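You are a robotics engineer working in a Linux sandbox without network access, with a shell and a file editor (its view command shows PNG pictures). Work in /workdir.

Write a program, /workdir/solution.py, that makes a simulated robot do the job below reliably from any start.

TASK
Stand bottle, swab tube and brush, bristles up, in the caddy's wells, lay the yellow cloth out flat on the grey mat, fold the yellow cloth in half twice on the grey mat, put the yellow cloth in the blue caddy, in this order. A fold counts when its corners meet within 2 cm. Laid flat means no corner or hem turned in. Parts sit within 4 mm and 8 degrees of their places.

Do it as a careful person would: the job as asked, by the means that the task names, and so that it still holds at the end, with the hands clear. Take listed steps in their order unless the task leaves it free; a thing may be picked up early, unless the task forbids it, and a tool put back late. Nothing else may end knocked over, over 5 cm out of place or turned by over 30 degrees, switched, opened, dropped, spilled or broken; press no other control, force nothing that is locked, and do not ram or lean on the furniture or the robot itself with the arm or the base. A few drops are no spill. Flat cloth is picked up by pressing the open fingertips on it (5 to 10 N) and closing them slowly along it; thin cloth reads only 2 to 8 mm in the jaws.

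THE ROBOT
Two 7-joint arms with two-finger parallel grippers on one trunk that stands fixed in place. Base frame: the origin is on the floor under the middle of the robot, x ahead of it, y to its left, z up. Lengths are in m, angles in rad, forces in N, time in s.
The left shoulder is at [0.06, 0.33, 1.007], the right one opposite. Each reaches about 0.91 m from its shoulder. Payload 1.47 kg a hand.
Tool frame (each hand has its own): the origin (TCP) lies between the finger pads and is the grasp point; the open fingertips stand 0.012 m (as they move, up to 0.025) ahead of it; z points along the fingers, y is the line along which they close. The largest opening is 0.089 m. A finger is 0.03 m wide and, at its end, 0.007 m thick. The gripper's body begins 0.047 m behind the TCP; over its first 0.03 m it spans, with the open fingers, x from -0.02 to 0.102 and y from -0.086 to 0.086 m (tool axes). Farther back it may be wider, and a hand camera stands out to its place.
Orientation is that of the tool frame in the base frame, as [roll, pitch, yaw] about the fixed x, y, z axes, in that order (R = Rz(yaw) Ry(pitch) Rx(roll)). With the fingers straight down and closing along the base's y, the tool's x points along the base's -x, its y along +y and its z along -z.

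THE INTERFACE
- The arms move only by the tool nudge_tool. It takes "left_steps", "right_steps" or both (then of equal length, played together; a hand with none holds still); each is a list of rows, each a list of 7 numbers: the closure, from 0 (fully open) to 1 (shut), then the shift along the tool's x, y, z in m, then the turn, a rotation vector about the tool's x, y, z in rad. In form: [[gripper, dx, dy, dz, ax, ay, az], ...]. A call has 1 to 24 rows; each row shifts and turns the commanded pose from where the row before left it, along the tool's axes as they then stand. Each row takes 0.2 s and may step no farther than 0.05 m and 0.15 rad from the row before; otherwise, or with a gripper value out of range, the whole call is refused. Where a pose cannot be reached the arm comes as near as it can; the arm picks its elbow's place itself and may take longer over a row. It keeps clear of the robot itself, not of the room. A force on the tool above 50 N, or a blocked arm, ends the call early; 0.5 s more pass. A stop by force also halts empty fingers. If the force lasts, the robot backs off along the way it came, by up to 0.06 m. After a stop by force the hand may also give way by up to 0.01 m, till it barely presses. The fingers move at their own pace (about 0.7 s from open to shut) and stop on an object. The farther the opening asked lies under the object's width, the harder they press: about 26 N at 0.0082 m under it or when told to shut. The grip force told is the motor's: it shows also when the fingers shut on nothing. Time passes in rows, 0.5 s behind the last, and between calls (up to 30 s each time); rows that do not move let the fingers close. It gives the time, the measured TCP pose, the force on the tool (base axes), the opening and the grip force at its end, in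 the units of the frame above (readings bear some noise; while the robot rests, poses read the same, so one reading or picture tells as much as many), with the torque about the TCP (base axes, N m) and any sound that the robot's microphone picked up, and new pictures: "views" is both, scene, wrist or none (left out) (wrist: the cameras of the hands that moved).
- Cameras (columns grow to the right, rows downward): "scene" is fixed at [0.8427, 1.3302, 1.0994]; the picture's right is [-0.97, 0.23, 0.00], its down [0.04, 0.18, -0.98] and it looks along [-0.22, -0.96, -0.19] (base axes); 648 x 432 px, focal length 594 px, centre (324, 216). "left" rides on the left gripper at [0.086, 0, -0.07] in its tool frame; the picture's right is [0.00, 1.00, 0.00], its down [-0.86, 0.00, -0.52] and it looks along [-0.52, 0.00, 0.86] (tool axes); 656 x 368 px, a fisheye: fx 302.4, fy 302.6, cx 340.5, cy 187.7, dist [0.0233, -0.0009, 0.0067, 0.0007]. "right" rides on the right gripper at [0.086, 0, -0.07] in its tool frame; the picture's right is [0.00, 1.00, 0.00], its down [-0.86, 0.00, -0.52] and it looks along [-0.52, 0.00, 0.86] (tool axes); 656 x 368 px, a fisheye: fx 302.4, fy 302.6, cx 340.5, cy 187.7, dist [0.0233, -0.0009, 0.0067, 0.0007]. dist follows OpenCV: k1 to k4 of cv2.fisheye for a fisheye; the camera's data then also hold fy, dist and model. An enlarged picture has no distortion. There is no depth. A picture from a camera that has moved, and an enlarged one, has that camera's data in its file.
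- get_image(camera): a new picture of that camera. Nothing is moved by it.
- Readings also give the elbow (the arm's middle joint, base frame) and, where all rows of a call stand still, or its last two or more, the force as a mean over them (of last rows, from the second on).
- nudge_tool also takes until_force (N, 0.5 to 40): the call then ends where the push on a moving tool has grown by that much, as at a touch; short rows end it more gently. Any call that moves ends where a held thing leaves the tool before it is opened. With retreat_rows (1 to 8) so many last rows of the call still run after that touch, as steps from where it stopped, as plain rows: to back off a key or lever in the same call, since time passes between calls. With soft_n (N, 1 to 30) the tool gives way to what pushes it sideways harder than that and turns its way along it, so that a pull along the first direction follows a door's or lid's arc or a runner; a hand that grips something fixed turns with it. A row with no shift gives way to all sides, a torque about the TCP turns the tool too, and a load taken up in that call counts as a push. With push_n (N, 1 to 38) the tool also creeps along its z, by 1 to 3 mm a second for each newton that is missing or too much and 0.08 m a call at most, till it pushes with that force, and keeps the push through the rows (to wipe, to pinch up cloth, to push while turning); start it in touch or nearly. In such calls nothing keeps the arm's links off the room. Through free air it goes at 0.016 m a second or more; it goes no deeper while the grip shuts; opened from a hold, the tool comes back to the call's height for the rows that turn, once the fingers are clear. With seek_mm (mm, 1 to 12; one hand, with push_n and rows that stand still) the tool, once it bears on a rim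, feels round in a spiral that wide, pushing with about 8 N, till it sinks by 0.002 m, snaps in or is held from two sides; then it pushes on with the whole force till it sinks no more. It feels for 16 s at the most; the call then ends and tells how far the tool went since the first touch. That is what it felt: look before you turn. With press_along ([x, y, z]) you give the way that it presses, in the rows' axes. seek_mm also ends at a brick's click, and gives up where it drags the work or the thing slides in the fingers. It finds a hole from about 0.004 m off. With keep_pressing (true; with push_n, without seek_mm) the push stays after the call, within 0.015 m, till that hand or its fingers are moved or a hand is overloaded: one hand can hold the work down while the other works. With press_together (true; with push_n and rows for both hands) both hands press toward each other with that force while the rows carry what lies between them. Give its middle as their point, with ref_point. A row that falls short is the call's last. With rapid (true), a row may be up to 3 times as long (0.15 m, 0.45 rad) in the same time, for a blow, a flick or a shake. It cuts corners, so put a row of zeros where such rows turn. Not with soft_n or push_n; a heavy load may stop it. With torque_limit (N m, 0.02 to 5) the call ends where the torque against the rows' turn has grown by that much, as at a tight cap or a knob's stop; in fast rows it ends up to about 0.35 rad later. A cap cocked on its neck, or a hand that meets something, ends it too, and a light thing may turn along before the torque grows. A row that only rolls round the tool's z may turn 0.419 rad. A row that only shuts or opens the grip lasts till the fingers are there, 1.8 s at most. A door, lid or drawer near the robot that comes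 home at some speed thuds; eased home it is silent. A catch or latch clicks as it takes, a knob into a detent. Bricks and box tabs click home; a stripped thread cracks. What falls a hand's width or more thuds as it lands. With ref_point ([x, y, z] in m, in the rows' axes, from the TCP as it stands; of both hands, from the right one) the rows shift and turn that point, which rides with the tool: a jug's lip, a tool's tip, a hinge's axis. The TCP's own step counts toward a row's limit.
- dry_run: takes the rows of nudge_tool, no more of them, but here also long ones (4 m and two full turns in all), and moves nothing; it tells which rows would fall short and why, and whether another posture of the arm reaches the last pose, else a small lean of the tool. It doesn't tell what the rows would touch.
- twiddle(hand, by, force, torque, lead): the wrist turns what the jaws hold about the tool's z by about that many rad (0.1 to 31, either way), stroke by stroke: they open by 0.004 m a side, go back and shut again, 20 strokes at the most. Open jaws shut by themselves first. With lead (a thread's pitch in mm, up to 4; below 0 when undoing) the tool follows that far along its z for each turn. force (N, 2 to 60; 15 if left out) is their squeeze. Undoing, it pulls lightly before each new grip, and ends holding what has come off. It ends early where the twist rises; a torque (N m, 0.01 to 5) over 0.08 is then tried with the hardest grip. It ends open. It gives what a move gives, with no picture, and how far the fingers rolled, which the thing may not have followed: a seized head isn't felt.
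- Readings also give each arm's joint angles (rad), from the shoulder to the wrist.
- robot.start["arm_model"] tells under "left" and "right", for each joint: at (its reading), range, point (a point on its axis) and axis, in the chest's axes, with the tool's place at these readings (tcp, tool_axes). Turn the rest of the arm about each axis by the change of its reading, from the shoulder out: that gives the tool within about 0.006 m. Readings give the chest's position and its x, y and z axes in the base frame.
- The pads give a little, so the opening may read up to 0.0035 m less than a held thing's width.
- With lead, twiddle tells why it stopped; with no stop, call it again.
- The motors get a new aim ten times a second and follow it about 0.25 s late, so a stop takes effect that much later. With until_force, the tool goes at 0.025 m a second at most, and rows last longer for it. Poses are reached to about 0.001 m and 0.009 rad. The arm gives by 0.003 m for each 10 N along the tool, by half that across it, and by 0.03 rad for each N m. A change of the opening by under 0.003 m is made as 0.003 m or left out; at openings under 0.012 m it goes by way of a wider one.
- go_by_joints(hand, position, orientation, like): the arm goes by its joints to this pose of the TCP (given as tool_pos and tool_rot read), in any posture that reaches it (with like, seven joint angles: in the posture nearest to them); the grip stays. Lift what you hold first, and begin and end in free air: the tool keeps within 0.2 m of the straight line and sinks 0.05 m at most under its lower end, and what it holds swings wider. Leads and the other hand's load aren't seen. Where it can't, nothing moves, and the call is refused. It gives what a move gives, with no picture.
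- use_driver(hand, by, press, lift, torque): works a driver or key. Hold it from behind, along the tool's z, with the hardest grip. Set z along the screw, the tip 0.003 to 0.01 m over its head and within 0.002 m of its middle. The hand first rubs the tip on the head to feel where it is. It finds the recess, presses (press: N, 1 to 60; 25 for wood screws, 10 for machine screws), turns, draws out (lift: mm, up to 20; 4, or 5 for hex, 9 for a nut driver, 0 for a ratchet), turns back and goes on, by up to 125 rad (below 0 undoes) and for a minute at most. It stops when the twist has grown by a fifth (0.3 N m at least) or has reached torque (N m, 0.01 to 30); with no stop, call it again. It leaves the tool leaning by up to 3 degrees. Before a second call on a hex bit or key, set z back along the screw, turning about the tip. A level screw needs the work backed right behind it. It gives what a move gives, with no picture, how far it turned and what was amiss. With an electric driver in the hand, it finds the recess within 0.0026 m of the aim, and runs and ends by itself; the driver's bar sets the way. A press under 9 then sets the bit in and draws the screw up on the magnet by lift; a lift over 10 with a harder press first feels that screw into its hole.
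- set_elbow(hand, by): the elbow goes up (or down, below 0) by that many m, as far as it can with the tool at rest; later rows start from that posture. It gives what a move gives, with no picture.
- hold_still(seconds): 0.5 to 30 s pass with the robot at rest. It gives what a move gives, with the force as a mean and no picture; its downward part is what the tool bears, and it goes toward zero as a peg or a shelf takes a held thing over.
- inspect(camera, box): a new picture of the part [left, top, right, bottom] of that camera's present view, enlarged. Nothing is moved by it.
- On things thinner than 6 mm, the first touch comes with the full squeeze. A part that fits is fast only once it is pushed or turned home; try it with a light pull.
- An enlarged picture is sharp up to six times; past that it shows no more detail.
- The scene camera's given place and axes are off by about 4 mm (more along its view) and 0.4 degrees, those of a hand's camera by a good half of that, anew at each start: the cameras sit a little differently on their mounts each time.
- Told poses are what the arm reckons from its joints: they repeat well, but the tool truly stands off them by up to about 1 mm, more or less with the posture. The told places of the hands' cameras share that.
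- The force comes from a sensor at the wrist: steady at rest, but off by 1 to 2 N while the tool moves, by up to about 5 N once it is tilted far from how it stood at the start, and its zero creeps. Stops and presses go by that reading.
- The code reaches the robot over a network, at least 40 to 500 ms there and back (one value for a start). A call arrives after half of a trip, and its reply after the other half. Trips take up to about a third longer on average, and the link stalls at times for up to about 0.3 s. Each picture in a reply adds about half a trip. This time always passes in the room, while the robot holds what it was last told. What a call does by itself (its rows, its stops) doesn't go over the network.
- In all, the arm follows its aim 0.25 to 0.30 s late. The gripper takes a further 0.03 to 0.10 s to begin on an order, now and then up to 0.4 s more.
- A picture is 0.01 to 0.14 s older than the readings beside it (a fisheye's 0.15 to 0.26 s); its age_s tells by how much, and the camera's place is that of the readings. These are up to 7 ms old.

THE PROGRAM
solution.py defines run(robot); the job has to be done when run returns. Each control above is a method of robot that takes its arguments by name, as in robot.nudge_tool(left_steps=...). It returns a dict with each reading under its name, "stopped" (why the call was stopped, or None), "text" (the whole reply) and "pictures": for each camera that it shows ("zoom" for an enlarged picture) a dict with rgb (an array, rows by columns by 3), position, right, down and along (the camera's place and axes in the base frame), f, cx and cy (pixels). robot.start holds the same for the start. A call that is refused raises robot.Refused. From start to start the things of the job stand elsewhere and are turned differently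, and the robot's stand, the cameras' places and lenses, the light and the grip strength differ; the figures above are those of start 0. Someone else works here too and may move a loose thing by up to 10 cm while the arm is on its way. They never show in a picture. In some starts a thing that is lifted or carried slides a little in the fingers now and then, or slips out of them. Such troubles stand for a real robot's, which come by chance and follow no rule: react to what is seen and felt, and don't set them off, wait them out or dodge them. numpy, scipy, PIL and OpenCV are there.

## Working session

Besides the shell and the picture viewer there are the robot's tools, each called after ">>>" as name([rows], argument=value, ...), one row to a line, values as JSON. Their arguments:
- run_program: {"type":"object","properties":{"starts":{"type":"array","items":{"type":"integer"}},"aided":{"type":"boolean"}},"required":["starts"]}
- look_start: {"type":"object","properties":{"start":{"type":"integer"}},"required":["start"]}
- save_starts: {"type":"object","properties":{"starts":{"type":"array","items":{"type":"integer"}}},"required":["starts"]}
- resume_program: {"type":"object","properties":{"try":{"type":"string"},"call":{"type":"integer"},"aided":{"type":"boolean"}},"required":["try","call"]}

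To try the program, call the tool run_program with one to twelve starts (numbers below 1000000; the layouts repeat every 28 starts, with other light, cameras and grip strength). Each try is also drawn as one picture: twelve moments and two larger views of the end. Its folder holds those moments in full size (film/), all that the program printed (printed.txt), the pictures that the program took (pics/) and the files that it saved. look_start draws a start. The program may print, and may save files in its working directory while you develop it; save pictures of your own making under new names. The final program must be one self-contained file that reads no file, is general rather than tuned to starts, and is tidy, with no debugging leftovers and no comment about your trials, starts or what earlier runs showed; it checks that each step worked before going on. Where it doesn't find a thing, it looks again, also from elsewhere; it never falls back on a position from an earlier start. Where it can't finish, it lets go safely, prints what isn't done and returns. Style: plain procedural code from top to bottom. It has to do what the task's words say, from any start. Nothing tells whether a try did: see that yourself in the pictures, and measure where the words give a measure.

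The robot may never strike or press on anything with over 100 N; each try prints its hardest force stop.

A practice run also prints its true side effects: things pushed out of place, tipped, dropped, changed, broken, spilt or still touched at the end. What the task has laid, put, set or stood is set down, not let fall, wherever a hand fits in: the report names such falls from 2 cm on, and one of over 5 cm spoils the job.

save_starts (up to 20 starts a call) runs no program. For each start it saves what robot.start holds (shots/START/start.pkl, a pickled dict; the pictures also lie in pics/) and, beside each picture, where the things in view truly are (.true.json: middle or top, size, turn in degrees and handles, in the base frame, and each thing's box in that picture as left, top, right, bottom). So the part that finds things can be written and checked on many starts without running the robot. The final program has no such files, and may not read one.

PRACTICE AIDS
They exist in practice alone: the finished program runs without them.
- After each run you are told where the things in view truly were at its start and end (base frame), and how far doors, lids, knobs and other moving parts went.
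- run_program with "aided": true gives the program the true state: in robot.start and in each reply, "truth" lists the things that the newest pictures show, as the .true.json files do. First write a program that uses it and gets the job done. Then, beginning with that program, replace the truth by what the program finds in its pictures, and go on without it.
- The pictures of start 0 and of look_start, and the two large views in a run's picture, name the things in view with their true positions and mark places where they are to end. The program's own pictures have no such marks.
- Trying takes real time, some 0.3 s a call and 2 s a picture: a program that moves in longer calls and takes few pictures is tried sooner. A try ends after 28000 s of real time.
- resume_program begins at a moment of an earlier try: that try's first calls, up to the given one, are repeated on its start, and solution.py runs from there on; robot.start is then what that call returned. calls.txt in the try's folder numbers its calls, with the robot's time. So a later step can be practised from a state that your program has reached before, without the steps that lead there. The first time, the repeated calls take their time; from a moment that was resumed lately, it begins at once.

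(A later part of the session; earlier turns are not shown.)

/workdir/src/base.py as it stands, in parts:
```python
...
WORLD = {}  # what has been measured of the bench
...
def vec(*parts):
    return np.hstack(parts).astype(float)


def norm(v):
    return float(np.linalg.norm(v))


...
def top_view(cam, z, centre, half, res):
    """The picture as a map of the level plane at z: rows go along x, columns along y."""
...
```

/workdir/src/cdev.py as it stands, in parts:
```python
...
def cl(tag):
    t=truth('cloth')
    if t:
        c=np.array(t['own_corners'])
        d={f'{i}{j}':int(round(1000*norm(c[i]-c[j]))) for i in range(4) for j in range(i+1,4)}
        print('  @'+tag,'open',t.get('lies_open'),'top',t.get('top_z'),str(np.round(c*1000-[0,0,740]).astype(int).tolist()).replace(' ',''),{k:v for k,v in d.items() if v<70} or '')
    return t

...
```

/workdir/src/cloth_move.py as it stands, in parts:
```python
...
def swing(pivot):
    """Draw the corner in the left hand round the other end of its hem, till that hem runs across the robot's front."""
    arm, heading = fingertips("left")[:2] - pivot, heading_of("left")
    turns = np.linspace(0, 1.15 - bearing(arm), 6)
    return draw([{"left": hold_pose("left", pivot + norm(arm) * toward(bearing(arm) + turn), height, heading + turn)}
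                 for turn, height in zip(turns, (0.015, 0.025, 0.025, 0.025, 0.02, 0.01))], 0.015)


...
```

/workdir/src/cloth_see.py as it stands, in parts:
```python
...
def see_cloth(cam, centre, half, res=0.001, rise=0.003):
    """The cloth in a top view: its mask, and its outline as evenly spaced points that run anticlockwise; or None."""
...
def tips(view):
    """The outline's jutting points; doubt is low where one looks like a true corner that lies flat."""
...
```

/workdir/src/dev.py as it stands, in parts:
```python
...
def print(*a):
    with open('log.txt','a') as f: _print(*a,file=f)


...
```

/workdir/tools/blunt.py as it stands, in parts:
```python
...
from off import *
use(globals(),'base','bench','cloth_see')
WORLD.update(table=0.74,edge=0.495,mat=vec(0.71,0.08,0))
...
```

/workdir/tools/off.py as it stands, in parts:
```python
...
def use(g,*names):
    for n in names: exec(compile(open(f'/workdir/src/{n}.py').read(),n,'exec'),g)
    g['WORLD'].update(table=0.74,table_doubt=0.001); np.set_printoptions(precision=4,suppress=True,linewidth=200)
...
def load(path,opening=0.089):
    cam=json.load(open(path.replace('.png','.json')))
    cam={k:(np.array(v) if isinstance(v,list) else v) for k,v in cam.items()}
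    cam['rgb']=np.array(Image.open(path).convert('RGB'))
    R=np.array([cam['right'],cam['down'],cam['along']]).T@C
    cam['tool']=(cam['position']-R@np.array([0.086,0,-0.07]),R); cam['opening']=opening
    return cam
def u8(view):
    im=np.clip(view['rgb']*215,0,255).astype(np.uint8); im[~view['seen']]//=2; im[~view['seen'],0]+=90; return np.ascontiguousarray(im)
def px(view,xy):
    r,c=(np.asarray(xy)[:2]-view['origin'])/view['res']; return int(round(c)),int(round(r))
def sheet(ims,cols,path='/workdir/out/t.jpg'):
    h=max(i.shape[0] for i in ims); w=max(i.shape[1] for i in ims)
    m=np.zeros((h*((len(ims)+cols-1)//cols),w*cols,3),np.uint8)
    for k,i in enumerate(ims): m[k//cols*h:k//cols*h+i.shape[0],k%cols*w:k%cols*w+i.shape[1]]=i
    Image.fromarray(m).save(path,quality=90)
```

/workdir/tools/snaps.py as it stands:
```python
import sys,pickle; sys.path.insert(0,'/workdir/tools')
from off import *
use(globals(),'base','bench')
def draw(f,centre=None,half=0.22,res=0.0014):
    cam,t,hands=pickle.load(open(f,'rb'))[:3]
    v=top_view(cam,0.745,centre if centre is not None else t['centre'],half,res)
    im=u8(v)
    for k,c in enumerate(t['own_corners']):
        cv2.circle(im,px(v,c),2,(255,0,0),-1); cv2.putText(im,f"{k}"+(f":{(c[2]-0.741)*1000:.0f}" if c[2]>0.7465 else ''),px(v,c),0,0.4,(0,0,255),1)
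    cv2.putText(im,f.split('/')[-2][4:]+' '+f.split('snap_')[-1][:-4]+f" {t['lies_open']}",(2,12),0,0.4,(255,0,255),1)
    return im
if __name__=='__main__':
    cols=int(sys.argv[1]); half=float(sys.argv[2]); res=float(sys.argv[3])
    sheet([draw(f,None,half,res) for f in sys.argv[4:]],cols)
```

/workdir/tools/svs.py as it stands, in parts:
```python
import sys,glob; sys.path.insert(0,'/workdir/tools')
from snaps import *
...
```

```bash
cd /workdir; cat > tools/seq.sh <<'E'
#!/bin/bash
for d in $(ls -d runs/$1_start* | sort -t t -k3 -n); do echo -n "${d#*start}: "; sed -n '/done brush/,$p' $d/log.txt | grep -oE "LOOK folds [0-9] area [0-9.]+ t=[0-9]+|^  first.*|^  pair|^  strokes|^  sweep|span [0-9.]+|ridge|DRAW FAILED|@folded|@patted|@in tray|pinched (left|right) 0.05 " | sed -E 's/LOOK folds ([0-9]) area ([0-9.]{4})[0-9]* t=([0-9]+)/|\2/; s/  first.*swing.*/SWING/; s/  first.*/ONE/; s/  pair/TWO/; s/  strokes/S/; s/span 0//; s/pinched.*/shake/; s/\|0/|/' | tr '\n' ' '; grep -m1 -oE "^\[[0-9]+.*done brush" $d/log.txt | cut -d. -f1; done
E
chmod +x tools/seq.sh; tools/seq.sh 071; python3 tools/f3.py 071
```

```text
12: |.30 ONE .252 |.93 S |.96 S |.98 S |.98 ridge |.49 |.46 @folded |.26 shake |.33 ONE .246 |.46 TWO .205 |.47 TWO .256 |.49 ONE .322 |.47 shake |.31 ONE .258 |.37 ONE .278 [245
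13: |.30 ONE .217 |.90 TWO .213 |.95 S |.97 S |.98 S |.98 S |.98   sweep |.98 S |.98 S |.99 TWO .255 |.97 S |.98 S |.98 S |.98 S |.98 TWO .223 |.96 S |.97 S |.97 S |.97 S |.98 TWO .256 |.97 S |.98 S |.99 S [307
14: |.30 ONE .245 |.95 S |.98 S |.98 ridge |.49 @folded |.24 @patted |.24 @in tray |.23 [339
15: |.30 ONE .238 |.94 S |.96 S |.97 S |.97 S |.97 TWO DRAW FAILED |.96 S |.98 S |.98 S |.98 S |.98   sweep |.98 S |.98 S |.98 TWO .243 |.97 S |.98 S |.98 S |.98 S |.98   sweep |.98 S |.98 S |.98 TWO .239 |.96 S |.98 S |.98 S |.98 S |.98   sweep |.98 S |.98 S |.98 TWO .245 [230
16: |.32 ONE .236 |.97 S |.98 S |.98 S |.99 ridge |.50 @folded |.24 shake |.34 ONE .224 |.50 ONE .259 |.35 ONE .255 |.36 ONE .280 |.78 ONE .256 [377
17: |.29 ONE .255 |.54 ONE .322 |.45 TWO .259 |.94 S |.95 S |.95 S |.95 S |.95   sweep |.95 S TWO .258 |.95 S |.96 S |.96 S |.96 S |.96   sweep |.96 S |.96 S |.96 ridge |.48 @folded |.24 @patted |.24 @in tray |.23 [253
18: |.28 ONE .247 |.97 S |.99 ridge |.50 @folded |.24 @patted |.25 @in tray |.24 [597
19: |.29 ONE DRAW FAILED |.28 ONE .258 |.64 ONE .312 |.45 ONE .259 |.77 SWING .259 |.95 S |.96 S |.97 S |.97 S |.97   sweep |.97 S TWO .257 |.96 S |.97 S |.97 S |.98 S |.98 TWO .255 DRAW FAILED |.56 shake [287
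20: |.28 ONE .301 |.53 TWO .255 |.95 S |.96 S |.95 S |.96 S |.96   sweep |.96 S |.97 S TWO .256 |.95 S |.96 S |.97 S |.97 ridge |.48 @folded |.24 @patted |.24 @in tray |.22 [263
21: |.25 ONE .225 |.96 S |.97 S |.97 S |.98 S |.98 TWO .239 |.97 S |.98 S |.98 S |.97 S |.97   sweep   sweep |.98 S |.98 S |.98 TWO .221 |.97   sweep   sweep |.97 S |.95 S |.99 S |.99 S |.99 TWO .203 |.97 S |.98 S [329
22: |.31 ONE .254 |.96 S |.98 ridge |.49 @folded |.25 @patted |.25 @in tray |.23 [359
23: |.26 ONE .321 |.42 TWO DRAW FAILED |.24 ONE |.22 ONE .251 |.34 shake |.44 ONE .257 |.56 ONE DRAW FAILED DRAW FAILED |.34 ONE .254 |.34 ONE .258 |.49 shake |.29 ONE .245 [300
071_start12 0.007 b+0 w2.4/2.4 |08o b+0 -2,-280,3 -4,-286,3 |rai b-0 -5,-240,6 -7,-241,8
071_start12 0.007 b-0 w7.2/3.3 |fol b+0 4,19,20 12,-12,25 |09o b+0 4,19,20 12,-12,25 |10o 32,113,3 16,152,3 |11k b+26 12,-176,10 30,-216,12 |12o b-15 -22,-222,8 -21,-265,17 |13o b-22 6,-236,19 11,-260,38
071_start14 0.007 b+0 w3.2/2.9 |fol b+0 0,3,7 -8,-17,26 |07o b+0 0,3,7 -8,-17,26 |pat b+0 0,6,5 -4,-7,13 |08c b+0 0,6,5 -4,-7,13 |09o b+0 0,6,5 -4,-7,13
071_start16 0.007 b-2 w10.6/2.3 |fol b-2 -50,-138,18 -44,-56,12 |08o b-2 -50,-138,18 -44,-56,12 |09o -11,128,8 -13,185,17 |10k b+25 -6,-205,3 11,-203,3 |11o b-12 -2,-292,6 -12,-286,3 |12k -111,-161,3 -51,-135,3
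071_start17 0.007 b+0 w4.1/4.1 |fol b+0 -8,-12,24 -8,-18,25 |21o b+0 -8,-12,24 -8,-18,25 |pat b+0 -7,-2,22 -8,-6,20 |22c b+0 -7,-2,22 -8,-6,20 |23o b+0 -7,-2,22 -8,-6,20
071_start18 0.007 b-1 w4.4/2.4 |fol b+0 -1,-8,24 -5,-16,25 |06o b+0 -1,-8,24 -5,-16,25 |pat b+0 -1,6,16 -4,-6,21 |07c b+0 -1,6,16 -4,-6,21 |08o b+0 -1,6,16 -4,-6,21
071_start20 0.007 b-0 w4.4/4.4 |fol b+0 -19,-14,26 -6,-20,25 |16o b+0 -19,-14,26 -6,-20,25 |pat b+0 -12,2,21 -5,-8,19 |17c b+0 -12,2,21 -5,-8,19 |18o b+0 -12,2,21 -5,-8,19
071_start22 0.007 b-2 w3.6/4.3 |fol b-2 2,-28,28 -0,-16,28 |06o b-2 2,-28,28 -0,-16,28 |pat b-2 4,-12,19 2,0,17 |07c b-2 4,-12,19 2,0,17 |08o b-2 4,-12,19 2,0,17
```

```bash
cd /workdir; cat > tools/c4.py <<'E'
# the four corners of flat states, enlarged: c4.py RUN start:snap ...
import sys,pickle; sys.path.insert(0,'/workdir/tools')
from off import *
use(globals(),'base','bench')
ims=[]
for a in sys.argv[2:]:
    s,n=a.split(':'); f=f'/workdir/runs/{sys.argv[1]}_start{s}/snap_{int(n):02d}o.pkl'
    cam,t,hands=pickle.load(open(f,'rb'))[:3]
    c=np.array(t['own_corners'])
    for k in range(4):
        v=top_view(cam,0.745,c[k]+0.08*(c.mean(0)-c[k]),0.045,0.0005); im=u8(v)
        cv2.circle(im,px(v,c[k]),2,(255,0,0),-1); cv2.putText(im,f'{a} c{k} z{(c[k,2]-0.74)*1e3:.0f}',(2,12),0,0.4,(255,0,255),1); ims.append(im)
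sheet(ims,8)
E
for s in 13 15 21 17 19 20; do echo "== $s"; grep -E "^  @[0-9]+o|flat\?" runs/071_start$s/log.txt | paste - - 2>/dev/null >/dev/null; python3 - $s <<'E'
import sys,re
L=open(f'/workdir/runs/071_start{sys.argv[1]}/log.txt').read().splitlines(); out=[]
for l in L:
    m=re.search(r'@(\d+)o open.*?(\[\[.*\]\])',l)
    if m: n=m.group(1); c=eval(m.group(2))
    if 'flat?' in l:
        import numpy as np; c_=np.array(c); sides=np.linalg.norm(c_-np.roll(c_,1,0),axis=1)
        out.append(f"{n}: true {sides.round().astype(int)} z{c_[:,2]} seen "+re.sub(r'0\.(\d{3})\d?',r'\1',l.split('flat?')[1]).replace('dent 0','d').replace('skew 0','s').replace('margin ','m'))
print('\n'.join(out[k] for k in range(len(out)) if k in (0,3,4,9,len(out)-1)))
E
done
```

```text
== 13
03: true [253 293 291 274] z[ 3 10  8  3] seen  [268 290 295 250] d14 s26 m008 [1.9, 1.2, 1.2, 8.6]
06: true [296 286 286 292] z[ 3 19 10  3] seen  [295 292 285 297] d07 s10 m012 [1.0, 3.4, 1.3, 1.8]
07: true [295 282 281 292] z[ 3 13 10  3] seen  [295 0.28   292 293] d15 s08 m013 [0.9, 6.2, 1.9, 1.4]
12: true [288 279 272 270] z[ 3 13 16  7] seen  [272  270 294 288] d17 s12 m025 [5.0, 7.1, 1.3, 5.8]
24: true [294 282 282 292] z[ 3 13 10  8] seen  [296  278 297 296] d17 s15 m019 [1.5, 6.5, 1.6, 1.9]
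== 15
03: true [280 294 292 257] z[3 3 3 3] seen  [255 287 291 287] d23 s28 m013 [2.5, 1.4, 0.9, 8.8]
06: true [283 295 298 281] z[3 3 3 3] seen  [296 295 293 275] d17 s13 m012 [1.1, 1.1, 1.1, 5.3]
07: true [283 297 296 282] z[3 3 3 3] seen  [281 295  293 294] d15 s11 m-000 [1.5, 1.2, 0.9, 6.0]
12: true [279 296 298 283] z[3 3 3 3] seen  [298 294  290 273] d18 s17 m011 [1.2, 2.3, 1.1, 5.3]
31: true [283 294 293 283] z[3 3 3 3] seen  [298 292 289 282] d12 s14 m009 [1.1, 3.0, 1.1, 4.9]
== 21
03: true [269 294 283 247] z[4 3 7 3] seen  [245 284 296 298] d38 s17 m020 [3.8, 1.1, 1.2, 5.2]
06: true [263 294 292 267] z[4 3 5 3] seen  [255  293 297 300] d38 s26 m011 [1.5, 1.3, 1.6, 4.7]
07: true [263 294 293 268] z[4 3 5 3] seen  [255 294 296 299] d37 s26 m011 [1.6, 1.0, 1.5, 4.5]
12: true [262 280 286 269] z[3 3 4 3] seen  [255 271 289 294] d38 s41 m024 [0.9, 5.5, 2.7, 5.0]
23: true [274 281 275 275] z[1 3 3 3] seen  [294 274 299  255] d30 s36 m-015 [1.2, 4.0, 1.0, 12.1]
== 17
06: true [284 278 278 288] z[16  3  7  3] seen  [276 278 288 289] d11 s11 m016 [1.1, 3.9, 1.7, 4.5]
09: true [293 283 283 298] z[8 3 7 3] seen  [293 277 292 291] d14 s09 m020 [0.8, 4.2, 1.9, 2.1]
10: true [295 284 282 297] z[8 3 7 3] seen  [293 280 294 291] d10 s07 m023 [0.7, 4.0, 1.8, 2.2]
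15: true [296 293 296 298] z[8 3 6 6] seen  [294 285  290 292] d08 s08 m015 [0.9, 3.4, 1.9, 1.1]
19: true [296 296 297 297] z[9 3 6 6] seen  [294 288 289 293 ] d05 s07 m016 [1.1, 2.6, 1.5, 0.8]
== 19
11: true [282 276 275 278] z[ 3 14  9  7] seen  [280 273 290 280] d11 s11 m009 [3.8, 4.3, 1.3, 4.5]
14: true [292 283 286 293] z[ 3 13 10  3] seen  [293 285 294 286] d09 s11 m019 [1.1, 3.7, 1.1, 2.4]
15: true [292 282 287 294] z[ 3 13 10  3] seen  [294 284 294 287] d11 s12 m017 [1.2, 4.1, 1.0, 2.6]
20: true [291 285 286 294] z[ 8 14  8  3] seen  [295 287 292 291] d07 s13 m010 [1.5, 4.3, 1.4, 2.3]
21: true [291 285 287 294] z[ 8 14  8  3] seen  [296 290 288 292] d09 s14 m010 [1.3, 5.2, 1.6, 2.3]
== 20
04: true [287 286 285 279] z[ 3 10  3 16] seen  [280 282 285 278] d12 s13 m023 [2.3, 6.8, 1.5, 3.6]
07: true [295 284 288 294] z[ 5  5  3 11] seen  [293 268 294 290] d25 s19 m015 [1.0, 5.9, 1.6, 2.4]
08: true [294 285 290 293] z[ 5  9  3 11] seen  [294 298 261 289] d28 s20 m001 [1.2, 6.5, 1.4, 2.3]
13: true [294 291 294 294] z[3 9 3 9] seen  [293 290 293 287] d07 s07 m021 [1.2, 3.3, 1.0, 1.7]
14: true [295 293 295 294] z[3 9 3 8] seen  [294 293  292 292] d04 s01 m020 [1.0, 2.5, 1.0, 1.8]
```

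```bash
cd /workdir; python3 tools/c4.py 071 13:6 13:24 15:6 21:6 17:10 19:15 20:7 20:14
```

```text
(no output)
```

View /workdir/out/t.jpg

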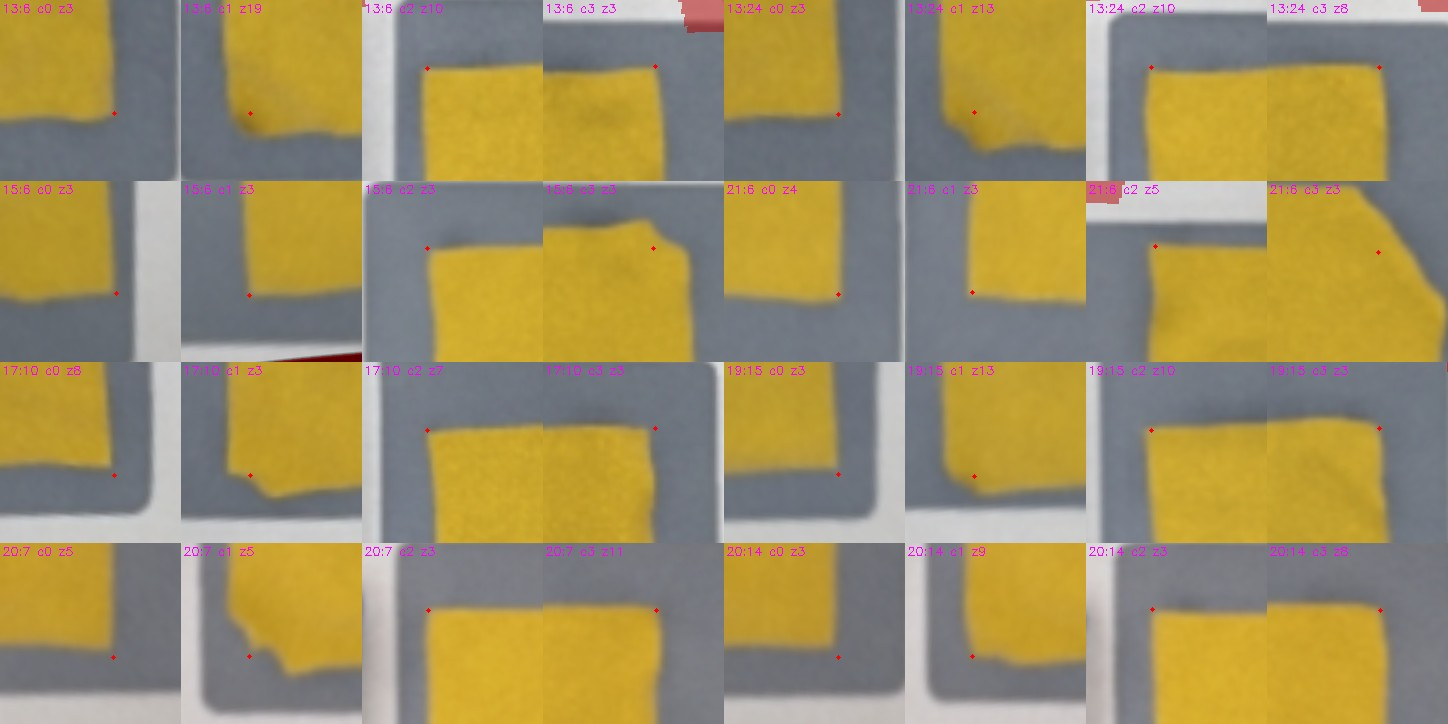

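```bash
cd /workdir; cat > tools/tips2.py <<'E'
# every tip of every picture against the true corners
import sys,pickle,glob; sys.path.insert(0,'/workdir/tools')
from off import *
use(globals(),'base','bench','cloth_see')
WORLD.update(table=0.74,edge=0.495,mat=vec(0.71,0.08,0))
rows=[]
for f in sorted(sum([glob.glob(f'/workdir/runs/{a}/snap_*[ok].pkl') for a in sys.argv[1:]],[])):
    cam,t,hands=pickle.load(open(f,'rb'))[:3]
    if t is None or t['lies_open']>0.8: continue
    c=np.array(t['own_corners'])
    if max(norm(c[i]-c[j]) for i in range(4) for j in range(i))<0.07 or sum(norm(c[i]-c[j])<0.03 for i in range(4) for j in range(i))>=2: continue
    v=see_cloth(cam,np.array(t['centre'][:2]),0.3)
    if v is None: continue
    eye=cam['position']; cp=eye[:2]+(c[:,:2]-eye[:2])*((eye[2]-0.743)/(eye[2]-c[:,2]))[:,None]
    for tip in tips(v):
        j=np.argmin(np.linalg.norm(cp-tip['at'],axis=1))
        rows.append(dict(f=f.split('/')[-2].replace('_start',':')+':'+f[-7:-4],doubt=tip['doubt'],parts=tip['parts'],d=norm(cp[j]-tip['at']),j=j,z=c[j,2]-0.74,at=tip['at']))
pickle.dump(rows,open('/workdir/out/tips2.pkl','wb'))
E
python3 tools/tips2.py '059*' '071*'; python3 - <<'E'
import pickle,numpy as np
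R=pickle.load(open('/workdir/out/tips2.pkl','rb'))
for lo,hi in ((0,1.5),(1.5,2),(2,2.5),(2.5,3),(3,3.5),(3.5,4),(4,5),(5,6),(6,8),(8,99)):
    d=np.array([r['d'] for r in R if lo<=r['doubt']<hi]); print(lo,hi,len(d),'true',(d<0.009).sum(),'near',((d>=0.009)&(d<0.045)).sum(),'far',(d>=0.045).sum())
for r in sorted([r for r in R if r['f'].endswith('01o') and r['j']==3 and r['d']<0.05],key=lambda r:r['d']): print(r['f'][4:-4],f"d{r['d']*1e3:.0f} {r['doubt']:.1f}",np.round(r['parts'],1),end=' | ')
E
python3 tools/snaps.py 8 0.13 0.0014 runs/059*/snap_01o.pkl runs/071*/snap_01o.pkl
```

```text
0 1.5 48 true 44 near 0 far 4
1.5 2 18 true 13 near 1 far 4
2 2.5 23 true 15 near 4 far 4
2.5 3 19 true 8 near 4 far 7
3 3.5 29 true 16 near 3 far 10
3.5 4 18 true 5 near 5 far 8
4 5 51 true 17 near 14 far 20
5 6 61 true 13 near 20 far 28
6 8 99 true 22 near 31 far 46
8 99 239 true 55 near 122 far 62
9 d1 3.4 [0.5 0.3 1.  1.6] | 0 d1 3.1 [0.  0.6 0.6 1.8] | 7 d1 2.4 [0.1 0.3 0.6 1.4] | 13 d1 1.8 [0.3 0.3 0.6 0.7] | 19 d2 1.5 [0.1 0.1 0.4 0.9] | 4 d2 3.4 [0.2 0.  0.8 2.4] | 14 d3 3.1 [0.  0.5 0.8 1.8] | 11 d3 11.9 [2.2 3.8 3.8 2.1] | 8 d3 2.0 [0.1 0.2 0.6 1.1] | 12 d3 4.0 [0.1 0.4 1.2 2.3] | 16 d3 3.5 [0.1 0.4 0.7 2.2] | 2 d4 1.2 [0.1 0.  0.3 0.7] | 6 d4 3.1 [0.1 0.4 0.8 1.7] | 17 d4 8.5 [2.6 1.3 3.1 1.6] | 10 d4 4.2 [0.2 0.9 0.8 2.3] | 22 d5 3.1 [0.5 0.3 1.2 1.1] | 21 d5 2.9 [0.4 0.3 0.5 1.7] | 23 d7 3.1 [0.8 0.8 0.6 0.9] | 3 d7 2.3 [0.4 0.1 0.7 1.1] | 15 d10 2.3 [0.4 0.2 0.5 1.2] | 20 d14 5.2 [0.6 1.7 2.2 0.8] | 18 d14 4.4 [1.1 0.1 1.4 1.8] | 18 d23 9.1 [4.4 1.1 1.7 1.8] | 5 d24 2.4 [1.1 0.1 0.2 1. ] | 17 d25 6.8 [3.3 0.  1.9 1.6] | 20 d32 9.2 [3.8 1.2 2.7 1.5] | 22 d46 7.5 [3.9 0.3 2.  1.2] | 
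```

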